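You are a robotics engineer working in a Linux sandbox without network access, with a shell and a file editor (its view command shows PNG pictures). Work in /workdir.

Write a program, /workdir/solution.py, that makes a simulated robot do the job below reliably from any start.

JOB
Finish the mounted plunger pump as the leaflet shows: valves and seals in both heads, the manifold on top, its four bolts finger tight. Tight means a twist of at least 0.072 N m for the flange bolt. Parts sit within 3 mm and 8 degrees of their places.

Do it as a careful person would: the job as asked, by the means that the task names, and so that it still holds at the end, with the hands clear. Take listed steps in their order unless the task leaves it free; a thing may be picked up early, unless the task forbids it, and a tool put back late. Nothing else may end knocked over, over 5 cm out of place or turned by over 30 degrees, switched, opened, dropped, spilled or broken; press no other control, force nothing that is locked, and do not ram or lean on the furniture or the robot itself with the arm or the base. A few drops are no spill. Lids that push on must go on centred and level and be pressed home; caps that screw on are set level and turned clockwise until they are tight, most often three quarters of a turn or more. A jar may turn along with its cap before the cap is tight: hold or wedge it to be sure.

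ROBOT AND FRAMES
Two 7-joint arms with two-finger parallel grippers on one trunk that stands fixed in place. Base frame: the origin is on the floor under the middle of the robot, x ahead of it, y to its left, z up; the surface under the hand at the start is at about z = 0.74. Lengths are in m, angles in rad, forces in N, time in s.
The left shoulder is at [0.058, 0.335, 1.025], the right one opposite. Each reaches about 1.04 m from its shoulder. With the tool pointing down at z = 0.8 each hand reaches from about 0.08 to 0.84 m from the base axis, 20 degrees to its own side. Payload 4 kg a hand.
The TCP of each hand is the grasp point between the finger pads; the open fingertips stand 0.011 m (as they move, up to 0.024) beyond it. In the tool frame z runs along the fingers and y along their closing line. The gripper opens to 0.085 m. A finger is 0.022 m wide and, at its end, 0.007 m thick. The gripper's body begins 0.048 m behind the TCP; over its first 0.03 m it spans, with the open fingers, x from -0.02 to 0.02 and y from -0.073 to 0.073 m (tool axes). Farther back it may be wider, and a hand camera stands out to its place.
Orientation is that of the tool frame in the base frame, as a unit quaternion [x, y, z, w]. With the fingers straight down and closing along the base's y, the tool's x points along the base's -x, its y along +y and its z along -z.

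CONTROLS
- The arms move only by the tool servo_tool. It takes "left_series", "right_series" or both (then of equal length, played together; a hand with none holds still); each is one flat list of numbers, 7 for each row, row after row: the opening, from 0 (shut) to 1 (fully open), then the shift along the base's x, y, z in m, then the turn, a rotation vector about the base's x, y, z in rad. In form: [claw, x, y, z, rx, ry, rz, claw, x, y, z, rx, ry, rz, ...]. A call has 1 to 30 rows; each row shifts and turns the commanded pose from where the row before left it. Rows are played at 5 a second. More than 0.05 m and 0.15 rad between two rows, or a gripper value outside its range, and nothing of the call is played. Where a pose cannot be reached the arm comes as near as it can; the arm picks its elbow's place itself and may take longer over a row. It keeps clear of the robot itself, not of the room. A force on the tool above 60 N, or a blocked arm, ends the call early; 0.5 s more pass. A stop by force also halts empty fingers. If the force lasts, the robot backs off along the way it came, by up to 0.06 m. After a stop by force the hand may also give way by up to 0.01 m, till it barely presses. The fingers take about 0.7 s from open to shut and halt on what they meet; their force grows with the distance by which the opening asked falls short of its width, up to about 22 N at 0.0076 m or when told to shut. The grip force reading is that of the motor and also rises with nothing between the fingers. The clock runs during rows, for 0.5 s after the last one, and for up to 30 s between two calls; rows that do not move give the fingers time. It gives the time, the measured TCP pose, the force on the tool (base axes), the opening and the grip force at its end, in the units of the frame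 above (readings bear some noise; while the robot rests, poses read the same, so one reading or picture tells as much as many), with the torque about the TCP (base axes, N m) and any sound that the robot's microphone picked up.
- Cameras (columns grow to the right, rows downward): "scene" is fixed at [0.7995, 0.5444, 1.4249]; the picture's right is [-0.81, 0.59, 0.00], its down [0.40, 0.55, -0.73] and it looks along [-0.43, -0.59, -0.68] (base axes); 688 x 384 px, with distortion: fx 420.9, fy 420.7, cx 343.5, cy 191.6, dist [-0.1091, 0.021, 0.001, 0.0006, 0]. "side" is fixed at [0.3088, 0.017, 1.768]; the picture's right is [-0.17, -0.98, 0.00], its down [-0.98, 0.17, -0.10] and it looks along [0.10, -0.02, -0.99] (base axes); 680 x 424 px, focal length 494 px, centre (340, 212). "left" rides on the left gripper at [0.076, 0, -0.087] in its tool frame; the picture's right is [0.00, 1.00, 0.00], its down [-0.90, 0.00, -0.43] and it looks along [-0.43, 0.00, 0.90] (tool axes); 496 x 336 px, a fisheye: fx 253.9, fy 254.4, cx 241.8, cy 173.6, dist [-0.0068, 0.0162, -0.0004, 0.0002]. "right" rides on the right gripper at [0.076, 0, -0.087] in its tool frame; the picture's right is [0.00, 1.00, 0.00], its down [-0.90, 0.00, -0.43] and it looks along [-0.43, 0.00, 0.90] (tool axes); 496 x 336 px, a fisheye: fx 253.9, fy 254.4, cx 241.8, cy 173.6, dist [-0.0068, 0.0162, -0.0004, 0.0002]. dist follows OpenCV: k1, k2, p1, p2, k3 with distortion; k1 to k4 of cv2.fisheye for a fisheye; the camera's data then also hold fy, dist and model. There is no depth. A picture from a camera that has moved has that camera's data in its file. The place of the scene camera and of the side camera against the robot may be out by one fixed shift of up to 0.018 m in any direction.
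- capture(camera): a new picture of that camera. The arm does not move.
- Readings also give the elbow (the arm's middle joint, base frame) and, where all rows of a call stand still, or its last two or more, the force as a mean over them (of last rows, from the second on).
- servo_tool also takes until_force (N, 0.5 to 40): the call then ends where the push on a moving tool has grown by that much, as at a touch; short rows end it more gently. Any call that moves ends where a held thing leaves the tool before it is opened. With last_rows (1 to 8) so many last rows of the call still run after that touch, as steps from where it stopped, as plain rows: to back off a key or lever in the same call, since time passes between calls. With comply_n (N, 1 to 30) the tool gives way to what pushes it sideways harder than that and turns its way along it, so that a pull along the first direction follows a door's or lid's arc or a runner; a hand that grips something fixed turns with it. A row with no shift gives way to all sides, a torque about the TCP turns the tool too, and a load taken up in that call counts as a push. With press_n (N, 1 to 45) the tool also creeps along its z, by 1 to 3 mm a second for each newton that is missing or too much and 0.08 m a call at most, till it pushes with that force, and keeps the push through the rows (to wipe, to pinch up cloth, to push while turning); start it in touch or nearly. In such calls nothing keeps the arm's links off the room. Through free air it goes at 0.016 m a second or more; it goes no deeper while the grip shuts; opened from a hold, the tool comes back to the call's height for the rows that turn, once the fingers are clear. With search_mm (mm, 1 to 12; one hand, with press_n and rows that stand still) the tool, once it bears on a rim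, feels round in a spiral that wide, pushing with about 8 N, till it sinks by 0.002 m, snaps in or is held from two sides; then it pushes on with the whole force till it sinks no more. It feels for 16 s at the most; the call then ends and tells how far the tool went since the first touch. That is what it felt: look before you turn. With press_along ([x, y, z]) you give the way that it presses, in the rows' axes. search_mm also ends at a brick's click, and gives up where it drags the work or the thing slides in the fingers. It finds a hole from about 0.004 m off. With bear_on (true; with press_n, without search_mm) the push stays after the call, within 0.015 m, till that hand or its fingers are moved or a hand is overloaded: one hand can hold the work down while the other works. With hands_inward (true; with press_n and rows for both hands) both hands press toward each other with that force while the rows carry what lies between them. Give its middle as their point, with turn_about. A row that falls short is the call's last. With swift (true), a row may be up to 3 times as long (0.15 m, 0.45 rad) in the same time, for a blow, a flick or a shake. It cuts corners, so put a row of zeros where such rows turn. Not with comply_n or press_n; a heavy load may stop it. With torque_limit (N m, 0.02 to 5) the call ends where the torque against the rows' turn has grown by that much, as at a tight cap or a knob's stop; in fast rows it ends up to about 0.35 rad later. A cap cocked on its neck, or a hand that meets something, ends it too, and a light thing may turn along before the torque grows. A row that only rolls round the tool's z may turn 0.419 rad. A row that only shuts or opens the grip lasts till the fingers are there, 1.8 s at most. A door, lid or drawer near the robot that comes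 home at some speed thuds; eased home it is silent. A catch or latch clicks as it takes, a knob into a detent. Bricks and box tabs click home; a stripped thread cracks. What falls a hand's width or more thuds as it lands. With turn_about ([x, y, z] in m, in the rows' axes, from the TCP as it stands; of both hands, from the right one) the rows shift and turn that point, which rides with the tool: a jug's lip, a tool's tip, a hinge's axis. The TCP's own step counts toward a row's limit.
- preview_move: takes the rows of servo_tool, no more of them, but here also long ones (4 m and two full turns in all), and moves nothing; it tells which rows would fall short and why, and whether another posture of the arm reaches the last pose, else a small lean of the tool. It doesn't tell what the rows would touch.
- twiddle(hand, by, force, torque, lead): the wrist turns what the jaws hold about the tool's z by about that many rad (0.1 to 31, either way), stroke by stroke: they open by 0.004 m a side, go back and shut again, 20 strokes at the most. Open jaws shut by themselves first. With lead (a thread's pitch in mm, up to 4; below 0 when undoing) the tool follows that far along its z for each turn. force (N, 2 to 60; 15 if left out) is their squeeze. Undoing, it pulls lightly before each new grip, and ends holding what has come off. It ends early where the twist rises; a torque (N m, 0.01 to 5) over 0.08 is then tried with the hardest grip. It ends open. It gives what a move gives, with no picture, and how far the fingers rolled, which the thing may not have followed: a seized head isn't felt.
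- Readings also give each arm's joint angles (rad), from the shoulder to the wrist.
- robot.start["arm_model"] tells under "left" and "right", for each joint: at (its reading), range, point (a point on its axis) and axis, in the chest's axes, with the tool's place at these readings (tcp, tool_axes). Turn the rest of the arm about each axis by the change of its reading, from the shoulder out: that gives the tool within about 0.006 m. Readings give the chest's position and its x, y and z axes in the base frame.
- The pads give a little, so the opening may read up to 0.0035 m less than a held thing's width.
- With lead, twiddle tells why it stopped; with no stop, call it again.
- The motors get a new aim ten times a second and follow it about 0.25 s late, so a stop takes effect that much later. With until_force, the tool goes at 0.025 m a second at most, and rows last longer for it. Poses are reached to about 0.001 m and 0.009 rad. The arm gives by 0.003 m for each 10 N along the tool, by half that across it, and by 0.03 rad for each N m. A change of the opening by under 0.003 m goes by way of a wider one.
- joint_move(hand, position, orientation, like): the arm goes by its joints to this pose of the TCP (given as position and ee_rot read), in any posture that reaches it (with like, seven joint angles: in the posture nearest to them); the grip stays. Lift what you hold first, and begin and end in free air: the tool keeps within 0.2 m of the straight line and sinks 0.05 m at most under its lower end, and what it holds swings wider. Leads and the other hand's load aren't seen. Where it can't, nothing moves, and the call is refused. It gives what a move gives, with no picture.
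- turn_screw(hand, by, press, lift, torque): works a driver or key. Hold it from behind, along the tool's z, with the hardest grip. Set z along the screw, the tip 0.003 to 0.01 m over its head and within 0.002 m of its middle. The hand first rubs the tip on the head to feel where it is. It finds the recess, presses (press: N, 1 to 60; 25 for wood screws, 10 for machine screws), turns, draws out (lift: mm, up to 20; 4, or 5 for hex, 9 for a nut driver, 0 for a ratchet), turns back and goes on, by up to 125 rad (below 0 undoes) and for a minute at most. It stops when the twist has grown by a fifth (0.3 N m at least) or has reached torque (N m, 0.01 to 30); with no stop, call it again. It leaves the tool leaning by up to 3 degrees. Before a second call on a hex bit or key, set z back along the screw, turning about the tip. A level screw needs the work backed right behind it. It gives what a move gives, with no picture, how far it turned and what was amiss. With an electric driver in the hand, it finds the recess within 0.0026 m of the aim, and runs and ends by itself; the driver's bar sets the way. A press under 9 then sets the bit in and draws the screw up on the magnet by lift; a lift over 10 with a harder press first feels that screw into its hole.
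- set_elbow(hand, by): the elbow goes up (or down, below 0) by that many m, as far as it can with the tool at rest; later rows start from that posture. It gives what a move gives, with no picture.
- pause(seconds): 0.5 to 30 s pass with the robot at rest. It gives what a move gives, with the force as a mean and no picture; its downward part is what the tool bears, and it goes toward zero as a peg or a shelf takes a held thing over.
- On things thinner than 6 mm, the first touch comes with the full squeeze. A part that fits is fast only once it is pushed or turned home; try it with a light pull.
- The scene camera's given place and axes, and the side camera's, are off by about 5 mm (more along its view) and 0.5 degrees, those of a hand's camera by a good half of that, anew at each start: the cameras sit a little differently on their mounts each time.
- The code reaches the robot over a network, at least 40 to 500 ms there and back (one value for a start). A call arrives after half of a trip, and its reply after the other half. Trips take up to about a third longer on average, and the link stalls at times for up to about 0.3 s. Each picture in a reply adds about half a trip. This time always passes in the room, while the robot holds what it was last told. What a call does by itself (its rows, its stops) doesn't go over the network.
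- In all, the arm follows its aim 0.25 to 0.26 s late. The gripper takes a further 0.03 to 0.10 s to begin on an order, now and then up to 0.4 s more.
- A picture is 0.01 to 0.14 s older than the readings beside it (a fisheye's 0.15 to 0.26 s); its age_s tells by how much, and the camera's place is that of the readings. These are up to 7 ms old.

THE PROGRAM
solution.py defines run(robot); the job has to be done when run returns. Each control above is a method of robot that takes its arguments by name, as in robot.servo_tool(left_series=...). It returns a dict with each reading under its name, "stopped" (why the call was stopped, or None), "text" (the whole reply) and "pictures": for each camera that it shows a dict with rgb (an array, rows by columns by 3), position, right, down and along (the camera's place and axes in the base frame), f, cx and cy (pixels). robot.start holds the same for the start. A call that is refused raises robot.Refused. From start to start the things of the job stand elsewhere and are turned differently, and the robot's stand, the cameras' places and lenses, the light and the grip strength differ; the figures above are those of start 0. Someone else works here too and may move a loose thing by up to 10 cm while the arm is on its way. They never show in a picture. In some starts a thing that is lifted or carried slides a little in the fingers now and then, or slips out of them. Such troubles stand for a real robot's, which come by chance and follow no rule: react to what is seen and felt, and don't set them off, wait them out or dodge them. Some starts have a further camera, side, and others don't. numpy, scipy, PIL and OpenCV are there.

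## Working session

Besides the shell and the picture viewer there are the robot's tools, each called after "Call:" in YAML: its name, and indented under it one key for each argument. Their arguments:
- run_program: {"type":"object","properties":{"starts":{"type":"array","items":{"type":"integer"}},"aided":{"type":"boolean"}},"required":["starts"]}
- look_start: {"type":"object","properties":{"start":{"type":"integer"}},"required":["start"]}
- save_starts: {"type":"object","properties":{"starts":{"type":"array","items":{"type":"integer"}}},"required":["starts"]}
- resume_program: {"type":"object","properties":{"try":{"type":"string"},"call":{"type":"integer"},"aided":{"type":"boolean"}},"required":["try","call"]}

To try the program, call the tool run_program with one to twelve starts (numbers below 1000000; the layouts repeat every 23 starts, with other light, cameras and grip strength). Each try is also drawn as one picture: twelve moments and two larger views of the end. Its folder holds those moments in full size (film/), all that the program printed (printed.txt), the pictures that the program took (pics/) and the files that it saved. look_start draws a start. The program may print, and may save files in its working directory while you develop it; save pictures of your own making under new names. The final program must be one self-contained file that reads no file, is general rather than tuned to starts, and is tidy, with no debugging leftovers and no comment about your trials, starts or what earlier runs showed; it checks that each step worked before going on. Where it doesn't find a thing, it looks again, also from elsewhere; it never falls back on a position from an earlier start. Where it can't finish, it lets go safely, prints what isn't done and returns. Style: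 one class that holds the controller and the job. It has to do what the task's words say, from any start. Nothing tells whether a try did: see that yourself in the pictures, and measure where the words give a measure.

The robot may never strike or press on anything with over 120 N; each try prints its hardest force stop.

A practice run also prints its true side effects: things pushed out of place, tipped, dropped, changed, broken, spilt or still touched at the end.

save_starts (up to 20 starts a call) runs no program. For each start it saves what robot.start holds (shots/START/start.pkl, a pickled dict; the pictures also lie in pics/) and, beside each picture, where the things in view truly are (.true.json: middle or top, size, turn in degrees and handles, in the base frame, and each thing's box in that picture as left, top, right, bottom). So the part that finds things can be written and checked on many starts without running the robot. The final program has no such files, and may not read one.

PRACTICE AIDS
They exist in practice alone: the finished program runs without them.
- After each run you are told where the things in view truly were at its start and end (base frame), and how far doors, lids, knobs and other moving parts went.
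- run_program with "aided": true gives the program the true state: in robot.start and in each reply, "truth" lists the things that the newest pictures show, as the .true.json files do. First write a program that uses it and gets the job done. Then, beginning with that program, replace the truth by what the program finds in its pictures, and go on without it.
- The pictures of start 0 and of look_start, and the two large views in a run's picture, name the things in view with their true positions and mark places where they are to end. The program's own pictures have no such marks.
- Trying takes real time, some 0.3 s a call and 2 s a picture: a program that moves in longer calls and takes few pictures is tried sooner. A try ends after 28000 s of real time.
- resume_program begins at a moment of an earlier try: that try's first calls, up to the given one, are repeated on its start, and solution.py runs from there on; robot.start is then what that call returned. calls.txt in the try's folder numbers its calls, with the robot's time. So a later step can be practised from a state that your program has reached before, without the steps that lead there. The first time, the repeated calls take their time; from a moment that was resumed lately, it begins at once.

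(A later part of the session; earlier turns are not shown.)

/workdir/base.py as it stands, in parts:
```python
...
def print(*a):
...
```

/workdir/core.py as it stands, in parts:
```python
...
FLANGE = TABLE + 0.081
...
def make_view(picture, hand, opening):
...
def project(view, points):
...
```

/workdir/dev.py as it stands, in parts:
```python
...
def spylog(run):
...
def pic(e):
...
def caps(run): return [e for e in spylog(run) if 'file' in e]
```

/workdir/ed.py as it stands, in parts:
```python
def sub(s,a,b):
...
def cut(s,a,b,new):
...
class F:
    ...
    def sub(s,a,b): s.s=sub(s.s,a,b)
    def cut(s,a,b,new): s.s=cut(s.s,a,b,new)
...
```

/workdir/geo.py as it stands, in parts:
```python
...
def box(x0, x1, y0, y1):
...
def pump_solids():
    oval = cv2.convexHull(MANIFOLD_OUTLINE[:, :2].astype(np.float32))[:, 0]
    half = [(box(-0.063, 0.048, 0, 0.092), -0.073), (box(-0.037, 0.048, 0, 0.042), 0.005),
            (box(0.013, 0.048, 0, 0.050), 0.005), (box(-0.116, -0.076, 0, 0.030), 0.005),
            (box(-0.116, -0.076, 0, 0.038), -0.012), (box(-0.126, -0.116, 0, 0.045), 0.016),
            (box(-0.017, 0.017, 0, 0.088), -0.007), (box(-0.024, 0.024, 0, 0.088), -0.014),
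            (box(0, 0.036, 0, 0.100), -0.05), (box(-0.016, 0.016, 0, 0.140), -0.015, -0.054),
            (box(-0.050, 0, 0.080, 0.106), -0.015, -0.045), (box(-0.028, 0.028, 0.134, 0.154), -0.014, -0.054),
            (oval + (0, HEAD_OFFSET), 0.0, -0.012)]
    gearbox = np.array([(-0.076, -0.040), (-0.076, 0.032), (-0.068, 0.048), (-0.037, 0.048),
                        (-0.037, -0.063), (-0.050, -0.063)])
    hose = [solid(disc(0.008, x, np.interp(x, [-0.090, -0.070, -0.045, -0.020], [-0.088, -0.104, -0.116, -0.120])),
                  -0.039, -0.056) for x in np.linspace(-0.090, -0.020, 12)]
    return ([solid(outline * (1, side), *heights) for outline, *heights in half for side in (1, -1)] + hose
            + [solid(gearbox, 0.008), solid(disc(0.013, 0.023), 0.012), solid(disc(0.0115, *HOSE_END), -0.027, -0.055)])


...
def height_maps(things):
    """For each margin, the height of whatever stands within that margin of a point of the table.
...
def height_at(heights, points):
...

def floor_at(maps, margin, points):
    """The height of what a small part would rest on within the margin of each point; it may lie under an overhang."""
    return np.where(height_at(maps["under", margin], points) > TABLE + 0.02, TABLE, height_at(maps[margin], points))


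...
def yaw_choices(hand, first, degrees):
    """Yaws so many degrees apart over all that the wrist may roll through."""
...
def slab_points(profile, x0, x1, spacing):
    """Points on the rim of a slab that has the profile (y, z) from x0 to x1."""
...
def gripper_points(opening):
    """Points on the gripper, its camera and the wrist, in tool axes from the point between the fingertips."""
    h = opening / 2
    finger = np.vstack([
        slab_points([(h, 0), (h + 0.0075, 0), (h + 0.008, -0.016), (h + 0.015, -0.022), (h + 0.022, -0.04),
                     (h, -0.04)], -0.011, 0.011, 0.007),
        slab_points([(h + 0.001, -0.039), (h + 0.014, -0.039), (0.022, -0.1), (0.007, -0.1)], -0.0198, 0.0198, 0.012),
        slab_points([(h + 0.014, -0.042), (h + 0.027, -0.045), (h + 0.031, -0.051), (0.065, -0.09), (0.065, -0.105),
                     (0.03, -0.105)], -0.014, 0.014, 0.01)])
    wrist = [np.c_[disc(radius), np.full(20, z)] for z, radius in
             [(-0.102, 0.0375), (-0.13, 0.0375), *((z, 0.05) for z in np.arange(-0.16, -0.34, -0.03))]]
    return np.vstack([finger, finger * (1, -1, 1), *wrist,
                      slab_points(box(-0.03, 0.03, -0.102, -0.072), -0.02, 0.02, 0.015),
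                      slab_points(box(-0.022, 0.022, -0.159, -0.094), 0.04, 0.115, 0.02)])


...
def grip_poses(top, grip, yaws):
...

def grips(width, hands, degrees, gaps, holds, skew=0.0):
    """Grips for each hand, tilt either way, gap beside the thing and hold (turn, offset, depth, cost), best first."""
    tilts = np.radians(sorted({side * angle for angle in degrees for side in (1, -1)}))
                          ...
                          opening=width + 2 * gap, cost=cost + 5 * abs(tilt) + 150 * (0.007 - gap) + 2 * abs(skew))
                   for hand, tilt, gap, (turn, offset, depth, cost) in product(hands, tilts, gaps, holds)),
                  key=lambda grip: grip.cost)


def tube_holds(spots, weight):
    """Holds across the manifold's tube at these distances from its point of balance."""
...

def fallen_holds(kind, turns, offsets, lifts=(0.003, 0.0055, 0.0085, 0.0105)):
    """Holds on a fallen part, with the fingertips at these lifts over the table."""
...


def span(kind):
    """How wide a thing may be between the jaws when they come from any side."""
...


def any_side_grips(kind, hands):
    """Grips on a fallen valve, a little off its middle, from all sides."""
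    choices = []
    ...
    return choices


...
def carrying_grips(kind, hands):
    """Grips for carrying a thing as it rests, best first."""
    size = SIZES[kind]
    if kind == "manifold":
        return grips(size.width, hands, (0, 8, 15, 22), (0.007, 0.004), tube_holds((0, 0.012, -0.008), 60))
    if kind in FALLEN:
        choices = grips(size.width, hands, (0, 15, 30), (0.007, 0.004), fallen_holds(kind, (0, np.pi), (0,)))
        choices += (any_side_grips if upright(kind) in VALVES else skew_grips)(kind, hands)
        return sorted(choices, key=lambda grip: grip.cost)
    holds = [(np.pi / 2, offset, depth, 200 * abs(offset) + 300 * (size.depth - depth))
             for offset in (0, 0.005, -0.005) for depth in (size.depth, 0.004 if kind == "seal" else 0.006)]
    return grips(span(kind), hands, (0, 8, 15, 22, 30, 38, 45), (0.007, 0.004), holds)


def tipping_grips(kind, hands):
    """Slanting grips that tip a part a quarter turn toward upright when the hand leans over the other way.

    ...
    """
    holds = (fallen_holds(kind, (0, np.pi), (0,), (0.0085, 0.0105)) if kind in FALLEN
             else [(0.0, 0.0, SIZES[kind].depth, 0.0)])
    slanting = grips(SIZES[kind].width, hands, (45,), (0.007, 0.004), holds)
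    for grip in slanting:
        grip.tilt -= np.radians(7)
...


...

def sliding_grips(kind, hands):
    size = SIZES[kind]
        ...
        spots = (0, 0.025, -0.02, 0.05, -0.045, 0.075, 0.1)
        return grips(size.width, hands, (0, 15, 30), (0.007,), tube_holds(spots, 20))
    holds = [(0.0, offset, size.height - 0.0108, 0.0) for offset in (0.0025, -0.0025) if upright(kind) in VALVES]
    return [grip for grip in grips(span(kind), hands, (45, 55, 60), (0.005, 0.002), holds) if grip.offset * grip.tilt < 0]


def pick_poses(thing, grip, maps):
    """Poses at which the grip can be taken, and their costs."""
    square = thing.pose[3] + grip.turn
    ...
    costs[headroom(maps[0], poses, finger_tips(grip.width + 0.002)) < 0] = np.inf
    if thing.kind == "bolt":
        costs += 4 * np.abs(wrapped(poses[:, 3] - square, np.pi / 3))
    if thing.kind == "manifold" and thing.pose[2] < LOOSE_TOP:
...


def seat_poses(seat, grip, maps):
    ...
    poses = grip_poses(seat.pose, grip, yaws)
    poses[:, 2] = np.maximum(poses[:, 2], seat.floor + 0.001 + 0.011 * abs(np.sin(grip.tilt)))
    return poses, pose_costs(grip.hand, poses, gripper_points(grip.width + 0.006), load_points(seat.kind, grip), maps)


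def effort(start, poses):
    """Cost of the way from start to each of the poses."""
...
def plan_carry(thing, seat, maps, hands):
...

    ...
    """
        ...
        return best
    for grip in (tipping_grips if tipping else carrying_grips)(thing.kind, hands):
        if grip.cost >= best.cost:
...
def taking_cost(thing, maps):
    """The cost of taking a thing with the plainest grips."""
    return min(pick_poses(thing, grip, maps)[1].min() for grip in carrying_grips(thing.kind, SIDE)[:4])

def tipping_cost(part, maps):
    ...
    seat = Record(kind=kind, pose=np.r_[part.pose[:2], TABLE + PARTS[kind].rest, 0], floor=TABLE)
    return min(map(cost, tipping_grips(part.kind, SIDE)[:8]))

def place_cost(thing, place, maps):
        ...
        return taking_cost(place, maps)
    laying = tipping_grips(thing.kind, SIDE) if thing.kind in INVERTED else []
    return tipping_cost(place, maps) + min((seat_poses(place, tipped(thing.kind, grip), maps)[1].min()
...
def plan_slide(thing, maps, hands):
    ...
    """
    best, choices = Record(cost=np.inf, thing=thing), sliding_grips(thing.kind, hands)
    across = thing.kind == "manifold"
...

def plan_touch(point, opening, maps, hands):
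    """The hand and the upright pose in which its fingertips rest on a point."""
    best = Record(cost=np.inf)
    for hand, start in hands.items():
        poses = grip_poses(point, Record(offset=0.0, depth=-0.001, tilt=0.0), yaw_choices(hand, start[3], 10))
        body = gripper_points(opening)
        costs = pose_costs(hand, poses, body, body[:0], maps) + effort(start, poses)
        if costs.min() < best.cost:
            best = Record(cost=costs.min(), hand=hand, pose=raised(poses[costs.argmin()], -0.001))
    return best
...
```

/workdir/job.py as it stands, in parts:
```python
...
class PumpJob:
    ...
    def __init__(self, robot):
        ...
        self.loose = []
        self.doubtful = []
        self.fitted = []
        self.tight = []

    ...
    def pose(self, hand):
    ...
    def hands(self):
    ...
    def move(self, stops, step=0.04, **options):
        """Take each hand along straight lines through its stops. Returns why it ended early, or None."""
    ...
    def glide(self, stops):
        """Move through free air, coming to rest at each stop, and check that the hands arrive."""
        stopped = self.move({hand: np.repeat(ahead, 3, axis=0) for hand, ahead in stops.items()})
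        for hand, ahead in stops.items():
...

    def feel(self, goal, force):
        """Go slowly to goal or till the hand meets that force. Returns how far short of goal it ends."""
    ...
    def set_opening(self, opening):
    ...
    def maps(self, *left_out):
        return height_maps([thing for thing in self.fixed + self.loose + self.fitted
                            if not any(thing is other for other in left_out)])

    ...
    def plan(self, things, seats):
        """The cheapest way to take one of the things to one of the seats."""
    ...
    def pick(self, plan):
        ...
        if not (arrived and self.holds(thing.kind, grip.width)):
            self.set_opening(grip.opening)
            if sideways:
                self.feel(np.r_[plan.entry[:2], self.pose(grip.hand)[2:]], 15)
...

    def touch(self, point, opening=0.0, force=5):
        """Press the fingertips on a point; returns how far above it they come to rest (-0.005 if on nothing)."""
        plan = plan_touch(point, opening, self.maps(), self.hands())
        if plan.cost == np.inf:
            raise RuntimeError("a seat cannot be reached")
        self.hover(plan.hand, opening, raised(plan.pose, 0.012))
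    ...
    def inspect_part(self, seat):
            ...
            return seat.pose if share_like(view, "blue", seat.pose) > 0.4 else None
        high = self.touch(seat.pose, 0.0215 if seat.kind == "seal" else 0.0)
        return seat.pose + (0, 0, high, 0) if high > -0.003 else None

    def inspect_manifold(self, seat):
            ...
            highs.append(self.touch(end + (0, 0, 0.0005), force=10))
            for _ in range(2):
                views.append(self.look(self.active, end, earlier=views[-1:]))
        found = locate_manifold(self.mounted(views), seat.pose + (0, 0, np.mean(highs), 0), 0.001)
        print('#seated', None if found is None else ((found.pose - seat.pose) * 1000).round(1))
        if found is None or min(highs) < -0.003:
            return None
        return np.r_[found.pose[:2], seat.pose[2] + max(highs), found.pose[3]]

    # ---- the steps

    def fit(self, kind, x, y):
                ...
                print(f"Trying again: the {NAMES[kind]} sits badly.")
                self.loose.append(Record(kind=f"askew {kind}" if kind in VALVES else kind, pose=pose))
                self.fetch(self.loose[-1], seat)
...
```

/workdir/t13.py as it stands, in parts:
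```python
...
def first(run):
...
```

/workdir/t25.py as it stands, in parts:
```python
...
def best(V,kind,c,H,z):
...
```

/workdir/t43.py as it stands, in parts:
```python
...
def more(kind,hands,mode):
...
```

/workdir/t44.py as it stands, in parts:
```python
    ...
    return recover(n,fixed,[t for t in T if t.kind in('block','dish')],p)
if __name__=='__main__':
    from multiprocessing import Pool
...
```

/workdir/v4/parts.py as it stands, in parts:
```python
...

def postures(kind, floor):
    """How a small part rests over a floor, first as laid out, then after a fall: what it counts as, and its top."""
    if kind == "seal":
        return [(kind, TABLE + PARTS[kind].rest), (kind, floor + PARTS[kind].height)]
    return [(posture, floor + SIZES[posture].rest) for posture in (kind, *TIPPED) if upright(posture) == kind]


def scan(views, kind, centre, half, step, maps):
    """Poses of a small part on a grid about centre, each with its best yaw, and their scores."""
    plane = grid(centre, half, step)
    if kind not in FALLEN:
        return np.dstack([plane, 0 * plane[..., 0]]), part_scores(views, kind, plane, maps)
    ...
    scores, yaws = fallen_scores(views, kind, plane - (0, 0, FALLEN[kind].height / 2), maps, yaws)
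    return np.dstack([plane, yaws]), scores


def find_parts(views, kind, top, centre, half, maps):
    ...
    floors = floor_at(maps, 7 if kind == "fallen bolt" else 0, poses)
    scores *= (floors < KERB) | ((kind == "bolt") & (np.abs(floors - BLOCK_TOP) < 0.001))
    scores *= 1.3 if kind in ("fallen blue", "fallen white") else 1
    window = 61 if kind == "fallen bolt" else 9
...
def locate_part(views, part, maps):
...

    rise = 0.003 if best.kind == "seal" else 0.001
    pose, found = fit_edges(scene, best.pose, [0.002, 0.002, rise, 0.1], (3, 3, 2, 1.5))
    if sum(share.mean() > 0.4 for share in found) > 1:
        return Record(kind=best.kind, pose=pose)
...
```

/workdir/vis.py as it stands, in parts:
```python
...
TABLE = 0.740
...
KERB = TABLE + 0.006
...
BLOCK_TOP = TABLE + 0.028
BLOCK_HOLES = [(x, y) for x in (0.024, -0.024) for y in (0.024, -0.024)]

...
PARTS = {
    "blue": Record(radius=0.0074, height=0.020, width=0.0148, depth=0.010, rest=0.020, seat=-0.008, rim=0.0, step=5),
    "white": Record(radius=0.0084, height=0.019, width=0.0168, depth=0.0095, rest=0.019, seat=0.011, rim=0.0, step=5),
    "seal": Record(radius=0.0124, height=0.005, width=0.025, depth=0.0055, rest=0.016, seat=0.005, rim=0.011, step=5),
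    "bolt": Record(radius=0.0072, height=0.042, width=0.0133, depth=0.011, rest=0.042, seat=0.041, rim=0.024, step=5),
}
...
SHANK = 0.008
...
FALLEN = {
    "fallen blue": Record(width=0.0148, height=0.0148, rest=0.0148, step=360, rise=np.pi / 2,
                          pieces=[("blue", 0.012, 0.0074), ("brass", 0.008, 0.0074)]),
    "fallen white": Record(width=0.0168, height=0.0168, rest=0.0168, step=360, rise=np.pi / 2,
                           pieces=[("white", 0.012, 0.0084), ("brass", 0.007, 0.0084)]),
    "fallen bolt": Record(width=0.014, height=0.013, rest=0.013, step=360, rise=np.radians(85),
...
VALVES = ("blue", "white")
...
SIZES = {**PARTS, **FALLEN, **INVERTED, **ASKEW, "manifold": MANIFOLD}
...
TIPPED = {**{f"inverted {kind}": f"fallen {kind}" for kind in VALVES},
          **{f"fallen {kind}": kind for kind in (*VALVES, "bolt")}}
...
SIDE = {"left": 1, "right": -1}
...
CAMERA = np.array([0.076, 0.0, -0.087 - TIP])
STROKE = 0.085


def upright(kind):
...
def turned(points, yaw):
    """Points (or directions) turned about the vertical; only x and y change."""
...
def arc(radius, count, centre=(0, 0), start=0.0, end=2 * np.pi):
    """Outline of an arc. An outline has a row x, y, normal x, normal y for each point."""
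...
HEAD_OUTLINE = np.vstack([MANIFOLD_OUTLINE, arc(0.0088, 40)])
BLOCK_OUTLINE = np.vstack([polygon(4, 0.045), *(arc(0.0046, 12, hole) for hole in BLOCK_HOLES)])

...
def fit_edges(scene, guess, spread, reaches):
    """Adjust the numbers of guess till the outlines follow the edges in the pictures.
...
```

View /tmp/g.png

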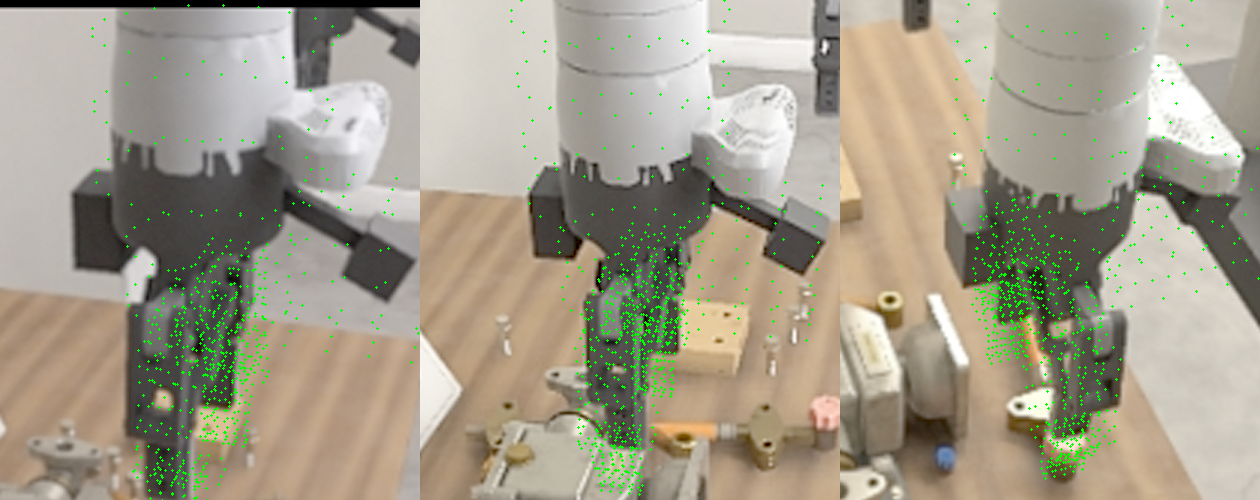

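```bash
cd /workdir && ls runs/025_start422 | head -20 | tr '\n' ' '; ls runs/025_start422/* | wc -l; grep -n "def " dev.py; python3 - <<'E'
from ed import F
with F('vis.py') as f:
    f.sub('''STROKE = 0.085
''','''STROKE = 0.085
FINGER = 0.022
''')
with F('geo.py') as f:
    f.sub('''                      slab_points(box(-0.022, 0.022, -0.159, -0.094), 0.04, 0.115, 0.02)])''',
'''                      slab_points(box(-0.022, 0.022, -0.159, -0.094), 0.04, 0.115, 0.02),
                      slab_points(box(-0.046, 0.046, -0.185, -0.155), 0.04, 0.075, 0.03),
                      slab_points(box(-0.02, 0.02, -0.15, -0.106), -0.057, -0.037, 0.015)])''')
    f.sub('''"""Points on the gripper, its camera and the wrist, in''','''"""Points on the gripper, the wrist and their fittings, in''')
    f.sub('''(h, -0.04)], -0.011, 0.011, 0.007)''','''(h, -0.04)], -FINGER / 2, FINGER / 2, 0.007)''')
    f.cut('''def fallen_holds''','''def span''','''def corner_drop(tilt):
    """How far the lower corner of a leaning fingertip lies below its middle."""
    return FINGER / 2 * abs(np.sin(tilt))


def lying_grips(kind, width, degrees, gaps, spots, lifts=(0.002, 0.004), skew=0.0):
    """Grips on a fallen part at these spots (turn, offset, cost), the fingertips' corners at these lifts."""
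    holds = [(turn, offset, SIZES[kind].height - lift, cost + 100 * lift)
             for (turn, offset, cost), lift in product(spots, lifts)]
    choices = grips(width, degrees, gaps, holds, skew)
    for grip in choices:
        grip.depth -= corner_drop(grip.tilt)
    return choices


''')
    f.cut('''def any_side_grips''','''    holds = [(np.pi / 2, offset''','''def fallen_valve_grips(kind):
    """Grips across a fallen valve's middle, or a little off it from any side."""
    size = SIZES[kind]
    choices = lying_grips(kind, size.width, (0, 15, 30), (0.007, 0.004), [(0.0, 0.0, 0.0), (np.pi, 0.0, 0.0)])
    for turn in np.radians(np.arange(0, 180, 30)):
        width = size.width * abs(np.cos(turn)) + PARTS[upright(kind)].height * np.sin(turn)
        spots = [(turn + half, offset, 200 * abs(offset))
                 for half, offset in product((0, np.pi), (0.004, -0.004, 0.008, -0.008))]
        choices += lying_grips(kind, width, (0, 20, 40), (0.003,), spots)
    return choices


def fallen_bolt_grips(kind):
    """Grips on a fallen bolt's head or shank, which need not be square to it."""
    choices = []
    for skew, along in product(np.radians((0, 25, -25, 50, -50)), (-0.005, 0.016, 0.028)):
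        width = (SIZES[kind].width if along < 0 else SHANK) / np.cos(skew) + FINGER * abs(np.tan(skew))
        spots = [(turn, along * np.cos(turn), 60 * abs(along)) for turn in (0, np.pi)]
        choices += lying_grips(kind, width, (0, 15, 30, 45), (0.004,), spots, (0.0014,), skew)
    return choices


def carrying_grips(kind):
    """Grips for carrying a thing as it rests, best first."""
    size = SIZES[kind]
    if kind == "manifold":
        return grips(size.width, (0, 8, 15, 22), (0.007, 0.004), tube_holds((0, 0.012, -0.008), 60))
    if kind in FALLEN:
        choices = fallen_valve_grips(kind) if upright(kind) in VALVES else fallen_bolt_grips(kind)
        return sorted(choices, key=lambda grip: grip.cost)
''')
    f.sub('def grips(width, hands, degrees','def grips(width, degrees')
    f.sub('product(hands, tilts, gaps, holds)','product(SIDE, tilts, gaps, holds)')
    f.sub('grips(span(kind), hands, (0, 8','grips(span(kind), (0, 8')
    f.sub('def tipping_grips(kind, hands)','def tipping_grips(kind)')
    f.cut('''    holds = (fallen_holds(kind, (0, np.pi), (0,), (0.0085''','''    for grip in slanting''','''    size = SIZES[kind]
    holds = ([(turn, 0.0, size.height - lift, 100 * lift) for turn, lift in product((0, np.pi), (0.0085, 0.0105))]
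             if kind in FALLEN else [(0.0, 0.0, size.depth, 0.0)])
    slanting = grips(size.width, (45,), (0.007, 0.004), holds)
''')
    f.sub('def sliding_grips(kind, hands)','def sliding_grips(kind)')
    f.sub('grips(size.width, hands, (0, 15, 30), (0.007,), tube','grips(size.width, (0, 15, 30), (0.007,), tube')
    f.sub('grips(span(kind), hands, (45, 55, 60)','grips(span(kind), (45, 55, 60)')
    f.sub('carrying_grips)(thing.kind, hands)','carrying_grips)(thing.kind)')
    f.sub('carrying_grips(thing.kind, SIDE)','carrying_grips(thing.kind)')
    f.sub('tipping_grips(part.kind, SIDE)','tipping_grips(part.kind)')
    f.sub('tipping_grips(thing.kind, SIDE)','tipping_grips(thing.kind)')
    f.sub('sliding_grips(thing.kind, hands)','sliding_grips(thing.kind)')
    f.sub('0.001 + 0.011 * abs(np.sin(grip.tilt))','0.001 + corner_drop(grip.tilt)')
    f.sub('''    """Poses at which the grip can be taken, and their costs."""''','''    """Poses at which the grip can be taken, and their costs; those like one that has missed cost more."""''')
    f.sub('''    if thing.kind == "bolt":
        costs += 4 *''','''    for missed in maps.get("missed", ()):
        costs += 6 * (np.linalg.norm(poses[:, :3] - missed[:3], axis=1) < 0.02) * np.cos(poses[:, 3] - missed[3]) ** 4
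    if thing.kind == "bolt":
        costs += 4 *''')
    f.sub('''def plan_touch(point, opening, maps, hands):
    """The hand and the upright pose in which its fingertips rest on a point."""''','''def plan_touch(point, opening, maps, hands, yaw=None):
    """The hand and the upright pose in which its fingertips rest on a point, in line with the yaw if one is given."""''')
    f.sub('''        poses = grip_poses(point, Record(offset=0.0, depth=-0.001, tilt=0.0), yaw_choices(hand, start[3], 10))
''','''        yaws = yaw_choices(hand, start[3], 10)
        poses = grip_poses(point, Record(offset=0.0, depth=-0.001, tilt=0.0), yaws)
''')
    f.sub('''body[:0], maps) + effort(start, poses)
''','''body[:0], maps) + effort(start, poses)
        costs += 0 if yaw is None else 10 * np.sin(yaws - yaw) ** 2
''')
with F('job.py') as f:
    f.sub('''        self.doubtful = []
        self.fitted''','''        self.doubtful = []
        self.missed = []
        self.fitted''')
    f.sub('''        return height_maps([thing for thing in self.fixed + self.loose + self.fitted
                            if not any(thing is other for other in left_out)])''','''        things = [thing for thing in self.fixed + self.loose + self.fitted
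                  if not any(thing is other for other in left_out)]
        return {**height_maps(things), "missed": self.missed}''')
    f.sub('''            self.set_opening(grip.opening)
            if sideways:''','''            self.missed.append(plan.pose)
            self.set_opening(grip.opening)
            if sideways:''')
    f.cut('''        stopped = self.move({hand: np.repeat''','''    def feel''','''        for _ in range(2):
            stopped = self.move({hand: np.repeat(ahead, 3, axis=0) for hand, ahead in stops.items()})
            if stopped:
                raise RuntimeError(f"a move ended early ({stopped})")
            stops = {hand: ahead[-1:] for hand, ahead in stops.items()
                     if np.linalg.norm((self.pose(hand) - ahead[-1])[:3]) > 0.008}
        if stops:
            raise RuntimeError("a hand did not arrive")

''')
    f.sub('''def touch(self, point, opening=0.0, force=5):''','''def touch(self, point, opening=0.0, force=5, yaw=None):''')
    f.sub('''self.maps(), self.hands())
        if plan.cost == np.inf:
            raise RuntimeError("a seat''','''self.maps(), self.hands(), yaw)
        if plan.cost == np.inf:
            raise RuntimeError("a seat''')
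    f.sub('''        high = self.touch(seat.pose, 0.0215 if seat.kind == "seal" else 0.0)
''','''        if seat.kind == "seal":
            high = self.touch(seat.pose, 0.0215)
            high = max(high, self.touch(seat.pose, 0.0215, yaw=self.pose(self.active)[3] + np.pi / 2))
        else:
            high = self.touch(seat.pose)
''')
    f.sub('''f"askew {kind}" if kind in VALVES else kind, pose=pose))''','''kind if kind in ("manifold", "bolt") else f"askew {kind}", pose=pose))''')
E
sh mk.sh; grep -n "def postures" -A6 parts.py >/dev/null; python3 t42.py "fallen bolt" 15 | head -1;python3 t42.py "fallen white" 15 | head -1
```

```text
calls.txt film film.png log.pkl out.txt pics printed.txt solution.py 198
5:    def __init__(s,d,rgb=None):
12:    def proj(s,P):
21:    def ray(s,uv):
28:    def hit(s,uv,z):
30:    def ortho(s,c,half,res,z=None,yaw=0,interp=cv2.INTER_CUBIC):
38:def load(f):
41:def tri(vs,uvs):
46:def show(ims,cols,sc=1,out='/tmp/a.png',labels=None):
55:def loadlog(run):
60:def ll(run):
65:def spylog(run):
73:def pic(e):
75:def caps(run): return [e for e in spylog(run) if 'file' in e]
180 ok 0.8611111111111112 finite 0.8944444444444445 time 0.2763435933325026 1.2808282375335693
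180 ok 0.9277777777777778 finite 0.95 time 0.5985714077949524 3.0226361751556396
```

```bash
cd /workdir && sed -n 65,76p dev.py; cat > t45.py <<'E'
import dev,cv2,numpy as np,core
from core import *
C=[e for e in dev.caps('025_start422') if 160<e['reply']['time_s']<375]
ims=[]
for e in C:
    p=dev.pic(e);v=make_view(p,e['args']['camera'],.03);P=np.array([.582,.145,.755]);u=project(v,P);d=v.eye-P
    if 20<u[0]<476 and 20<u[1]<316 and np.linalg.norm(d)<.42:
        im=cv2.getRectSubPix(np.ascontiguousarray(p['rgb'][...,::-1]),(70,70),tuple(map(float,u)));im=cv2.resize(im,None,fx=2.5,fy=2.5,interpolation=cv2.INTER_CUBIC)
        cv2.putText(im,f"{e['reply']['time_s']:.0f} el{np.degrees(np.arcsin(d[2]/np.linalg.norm(d))):.0f}",(2,12),0,.45,(0,255,0));ims.append(im)
ims=ims[:21]
while len(ims)%7: ims.append(0*ims[0])
cv2.imwrite('/tmp/a.png',np.vstack([np.hstack(ims[i:i+7]) for i in range(0,len(ims),7)]))
E
python3 t45.py
```

```text
def spylog(run):
    d=glob.glob(f'/workdir/runs/{run}')[0];L=pickle.load(open(d+'/log.pkl','rb'))
    if os.path.isdir(d+'/pics') and not os.path.isdir(d+'/img'): os.rename(d+'/pics',d+'/img')
    files=sorted((f for f in glob.glob(d+'/img/*.png') if not os.path.basename(f).startswith('000')),key=lambda f:int(os.path.basename(f).split('_')[0]))
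    caps=[e for e in L if e['name']=='capture' and e['reply']]
    for e,f in zip(caps,files):
        e['file']=f;assert e['args']['camera'] in f
    return L
def pic(e):
    p=dict(e['reply']['pictures'][e['args']['camera']]);p['rgb']=np.array(Image.open(e['file']).convert('RGB'));return p
def caps(run): return [e for e in spylog(run) if 'file' in e]Traceback (most recent call last):
  File "/workdir/t45.py", line 3, in <module>
    C=[e for e in dev.caps('025_start422') if 160<e['reply']['time_s']<375]
                                                  ~~~~~~~~~~^^^^^^^^^^
KeyError: 'time_s'
```

View /tmp/a.png

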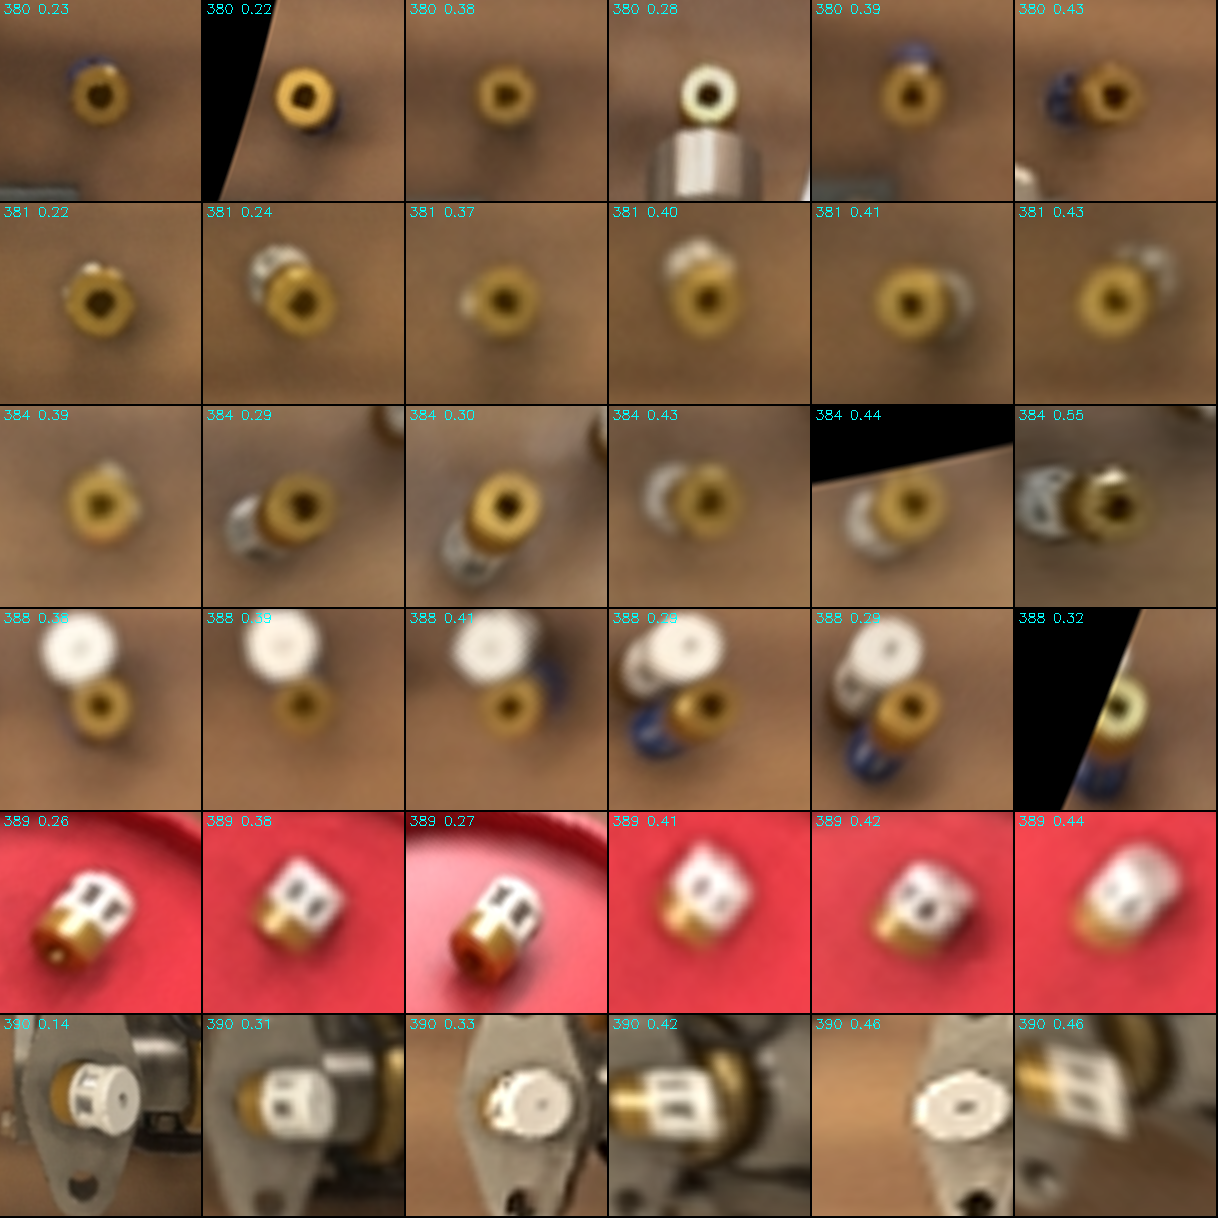

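```bash
cd /workdir && cat > t45.py <<'E'
import dev,cv2,numpy as np,core
from core import *
def caps(run,t0,t1):
    t=0;out=[]
    for e in dev.spylog(run):
        t=(e['reply'] or {}).get('time_s',t);e['t']=t
        if 'file' in e and t0<t<t1: out.append(e)
    return out
if __name__=='__main__':
  ims=[]
  for e in caps('025_start422',160,375):
    p=dev.pic(e);v=make_view(p,e['args']['camera'],.03);P=np.array([.582,.145,.755]);u=project(v,P);d=v.eye-P
    if 20<u[0]<476 and 20<u[1]<316 and np.linalg.norm(d)<.42:
        im=cv2.getRectSubPix(np.ascontiguousarray(p['rgb'][...,::-1]),(60,60),tuple(map(float,u)));im=cv2.resize(im,None,fx=2,fy=2,interpolation=cv2.INTER_CUBIC)
        cv2.putText(im,f"{e['t']:.0f} el{np.degrees(np.arcsin(d[2]/np.linalg.norm(d))):.0f}",(2,12),0,.45,(0,255,0));ims.append(im)
  while len(ims)%8: ims.append(0*ims[0])
  cv2.imwrite('/tmp/a.png',np.vstack([np.hstack(ims[i:i+8]) for i in range(0,len(ims),8)]))
E
python3 t45.py
```

```text
(no output)
```

View /tmp/a.png

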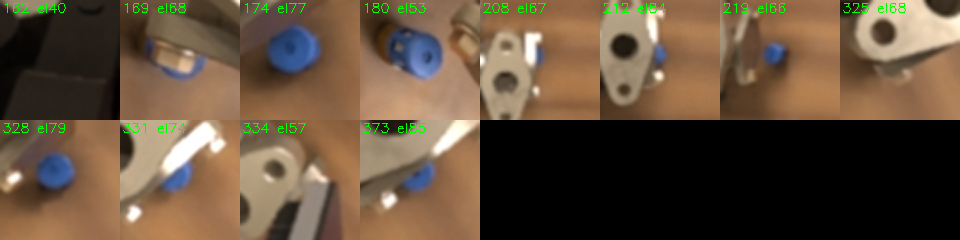

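```bash
cd /workdir && cat > t46.py <<'E'
from t45 import *
import re
ims=[]
V=[(e['t'],make_view(dev.pic(e),e['args']['camera'],.03)) for e in caps('025_start422',30,375)]
c=np.array([.575,.14,.79]);V=[(t,v) for t,v in V if np.linalg.norm(v.eye-c)<.3 and 60<project(v,c)[0]<440 and 40<project(v,c)[1]<250]
V.sort(key=lambda tv:-(tv[1].eye-c)[1]/np.linalg.norm(tv[1].eye-c))
for t,v in [V[i] for i in (0,1,2,3,5,7)]:
    u=project(v,c);d=v.eye-c;s=4*np.linalg.norm(d)/.17
    im=cv2.warpAffine(v.rgb[...,::-1],np.array([[s,0,210-s*u[0]],[0,s,210-s*u[1]]]),(420,420),flags=cv2.INTER_CUBIC)
    for y,col in((.134,(0,255,0)),(.154,(0,0,255))):
        P=np.array([(.575+x,y,FLANGE+z) for x,z in((-.028,-.014),(.028,-.014),(.028,-.054),(-.028,-.054))]);cv2.polylines(im,[np.int32((project(v,P)-u)*s+210)],True,col,1)
    cv2.putText(im,f"{t:.0f} {(d*1000).round()}",(2,12),0,.45,(0,255,255));ims.append(im)
cv2.imwrite('/tmp/a.png',np.vstack([np.hstack(ims[:3]),np.hstack(ims[3:])]))
E
python3 t46.py
```

```text
(no output)
```

View /tmp/a.png

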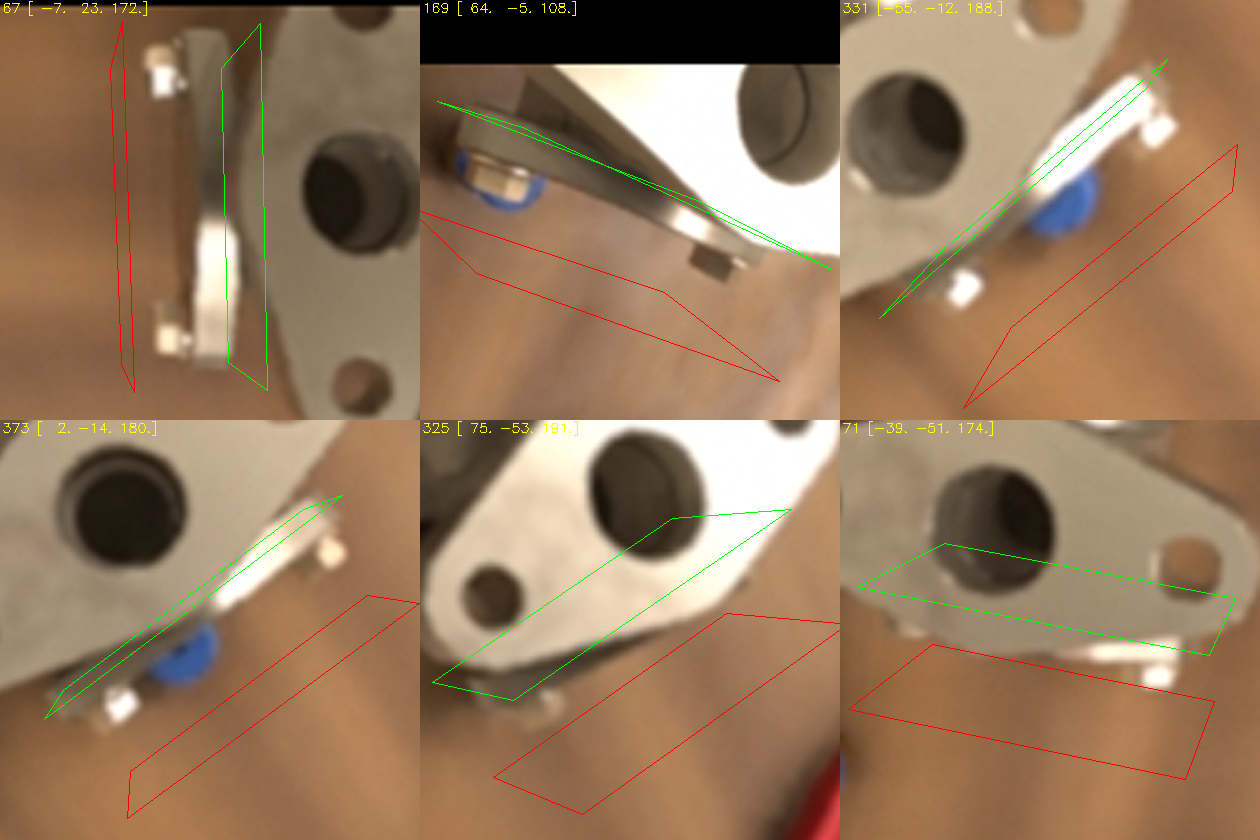

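```bash
cd /workdir && python3 - <<'E'
from ed import F
with F('geo.py') as f:
    f.sub('''(box(-0.028, 0.028, 0.134, 0.154), -0.014, -0.054),
''','''(box(-0.027, 0.027, 0.134, 0.143), -0.014, -0.054),
            (box(0.015, 0.026, 0.134, 0.150), -0.014, -0.054), (box(-0.026, -0.015, 0.134, 0.150), -0.014, -0.054),
''')
    f.sub('''def floor_at(maps, margin, points):''','''def block_holes(block):
    return block.pose[:3] + turned(BLOCK_HOLES, block.pose[3])


def floor_at(maps, margin, points):''')
with F('vis.py') as f:
    f.sub('BLOCK_HOLES = [(x, y) for','BLOCK_HOLES = [(x, y, 0) for')
    f.sub('arc(0.0046, 12, hole)','arc(0.0046, 12, hole[:2])')
with F('parts.py') as f:
    f.cut('''def postures(kind, floor):''','''def scan(''','''def postures(kind, floor):
    """How a small part rests over a floor, first as laid out, then after a fall: what it counts as, and its top."""
    if kind == "seal":
        return [(kind, TABLE + PARTS[kind].rest), (kind, floor + PARTS[kind].height)]
    if kind == "bolt":
        return [(kind, floor + PARTS[kind].rest),
                *(("fallen bolt", under + FALLEN["fallen bolt"].rest) for under in (floor, BLOCK_TOP))]
    return [(posture, floor + SIZES[posture].rest) for posture in (kind, *TIPPED) if upright(posture) == kind]


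''')
    f.sub('''    scores *= (floors < KERB) | ((kind == "bolt") & (np.abs(floors - BLOCK_TOP) < 0.001))
''','''    scores *= (floors < min(KERB, top - 0.004)) * (top - SIZES[kind].rest < KERB) + (
        (upright(kind) == "bolt") * (top > BLOCK_TOP) * (np.abs(floors - BLOCK_TOP) < 0.001))
''')
E
grep -n "def locate_part" -A24 parts.py | head -5 >/dev/null; python3 - <<'E'
import dev,glob,re,numpy as np
z=[]
for f in glob.glob('/workdir/runs/02[1345]*/out.txt'):
    for l in open(f):
        m=re.search(r"#located seal \(array\(\[([^\]]*)\]",l)
        if m: z.append(float(m.group(1).split(',')[2]))
print(np.sort((np.array(z)*1000-740).round(1)))
E
```

```text
[ 3.6  3.8  4.2  4.2  5.7  6.3  8.5  9.6 10.1 10.4 10.5 10.7 10.7 11.
 11.1 11.2 11.9 12.9 13.1 13.2 13.4 13.5 14.  14.4 14.6 14.7 14.7 14.9
 14.9 14.9 14.9 15.  15.  15.1 15.1 15.3 15.3 15.3 15.4 15.5 15.5 15.5
 15.6 15.6 15.8 15.8 15.8 15.9 15.9 16.  16.  16.2 16.2 16.2 16.4 16.5
 16.5 16.5 16.6 16.6 16.6 16.7 16.8 17.  17.1]
```

```bash
cd /workdir && python3 - <<'E'
from ed import F
with F('parts.py') as f:
    f.sub('''        return [(kind, TABLE + PARTS[kind].rest), (kind, floor + PARTS[kind].height)]
''','''        flat = [(kind, floor + PARTS[kind].height)]
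        return [(kind, TABLE + PARTS[kind].rest), *flat] if floor > TABLE + 0.0005 else flat
''')
    f.cut('''    scores *= (floors < min(KERB''','''    scores *= 1.3''','''    scores *= (floors < KERB) | ((upright(kind) == "bolt") & is_block(floors))
''')
    f.sub('''    return np.dstack([plane, yaws]), scores
''','''    return np.dstack([plane, yaws]), scores * (centre[2] < BLOCK_TOP or is_block(height_at(maps[0], plane)))
''')
    f.sub('''    rise = 0.003 if best.kind == "seal" else 0.001
    pose, found = fit_edges(scene, best.pose, [0.002, 0.002, rise, 0.1], (3, 3, 2, 1.5))
''','''    rise = 0.001 if best.kind != "seal" else 0.003 if best.pose[2] > KERB else 0.0001
    pose, found = fit_edges(scene, best.pose, [0.002, 0.002, rise, 0.1], (3, 3, 2, 1.5))
    if best.kind == "seal":
        pose[2] = max(pose[2], floor + PARTS["seal"].height)
''')
with F('geo.py') as f:
    f.sub('''def block_holes(block):
    return block.pose[:3] + turned(BLOCK_HOLES, block.pose[3])
''','''def is_block(heights):
    return np.abs(heights - BLOCK_TOP) < 0.001
''')
with F('vis.py') as f:
    f.sub('BLOCK_HOLES = [(x, y, 0) for','BLOCK_HOLES = [(x, y) for')
    f.sub('arc(0.0046, 12, hole[:2])','arc(0.0046, 12, hole)')
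E
sh mk.sh; for a in "414 948 972" "416 1692 1716" "433 959 982"; do set -- $a; python3 lv.py 025_start$1 $2 $3 bolt | grep "set_opening<pick\|lower\|insert\|release" | sed -E 's/F\[[^]]*\] T\[[^]]*\]//; s/in row.*\|\|/||/' | cut -c1-150; done
```

```text
467 958.6 still<set_opening<pick<car r n1 [593.7 -80.6 750.6] [-70.1 -52.1] w14.7 g42   || flang [590 -70 746] y12 t86
468 965.5 move<glide<travel<lower<_d r n30 [ 476.3 -269.8  900.3] [-70.2  32.8] w14.7 g42   || flang [ 478 -273  889] y-41 t1
469 967.1 move<glide<travel<lower<_d r n5 [ 475.9 -270.5  833.9] [-70.1  33.4] w14.7 g42   || flang [ 477 -274  823] y-41 t0
470 970.3 move<feel<lower<_dropping< r n13 [ 477.  -270.1  778.7] [-69.7  32.9] w14.7 g42   || flang [ 478 -274  767] y-40 t1
471 971.3 still<set_opening<release< r n1 [ 476.9 -270.2  778.7] [-69.7  32.9] w20.4 g0   || flang [ 478 -274  767] y-40 t0
691 1703.1 still<set_opening<pick<car r n1 [ 464.9 -235.2  751.1] [-44.8 -52. ] w15.2 g34   || flang [ 457 -227  746] y-144 t85
692 1708.9 move<glide<travel<lower<_d r n24 [ 575.  -322.7  832.9] [-40.   32.8] w14.3 g34   || flang [ 579 -325  821] y170 t2
693 1712.3 move<feel<lower<_dropping< r n13 [ 575.6 -323.8  779. ] [-40.1  33.4] w14.3 g34   || flang [ 579 -327  767] y170 t1
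694 1713.8 still<set_opening<release< r n1 [ 575.5 -323.9  778.6] [-40.   33.5] w19.7 g0   || flang [ 580 -326  767] y170 t0
444 970.2 still<set_opening<pick<car r n1 [ 378.3 -129.9  750.4] [-89.8 -52.3] w14.8 g38   || flang [ 378 -118  745] y-8 t85
445 976.0 move<glide<travel<lower<_d r n24 [ 479.4 -271.7  833.6] [-90.2  33. ] w14.8 g39   || flang [ 479 -275  822] y-60 t0
446 979.5 move<feel<lower<_dropping< r n13 [ 480.4 -272.2  779.2] [-89.7  33.4] w14.8 g38  || flang [ 480 -276  767] y-59 t0
447 980.7 still<set_opening<release< r n1 [ 480.3 -272.3  779.2] [-89.7  33.4] w19.6 g0   || flang [ 480 -276  767] y-59 t0
```

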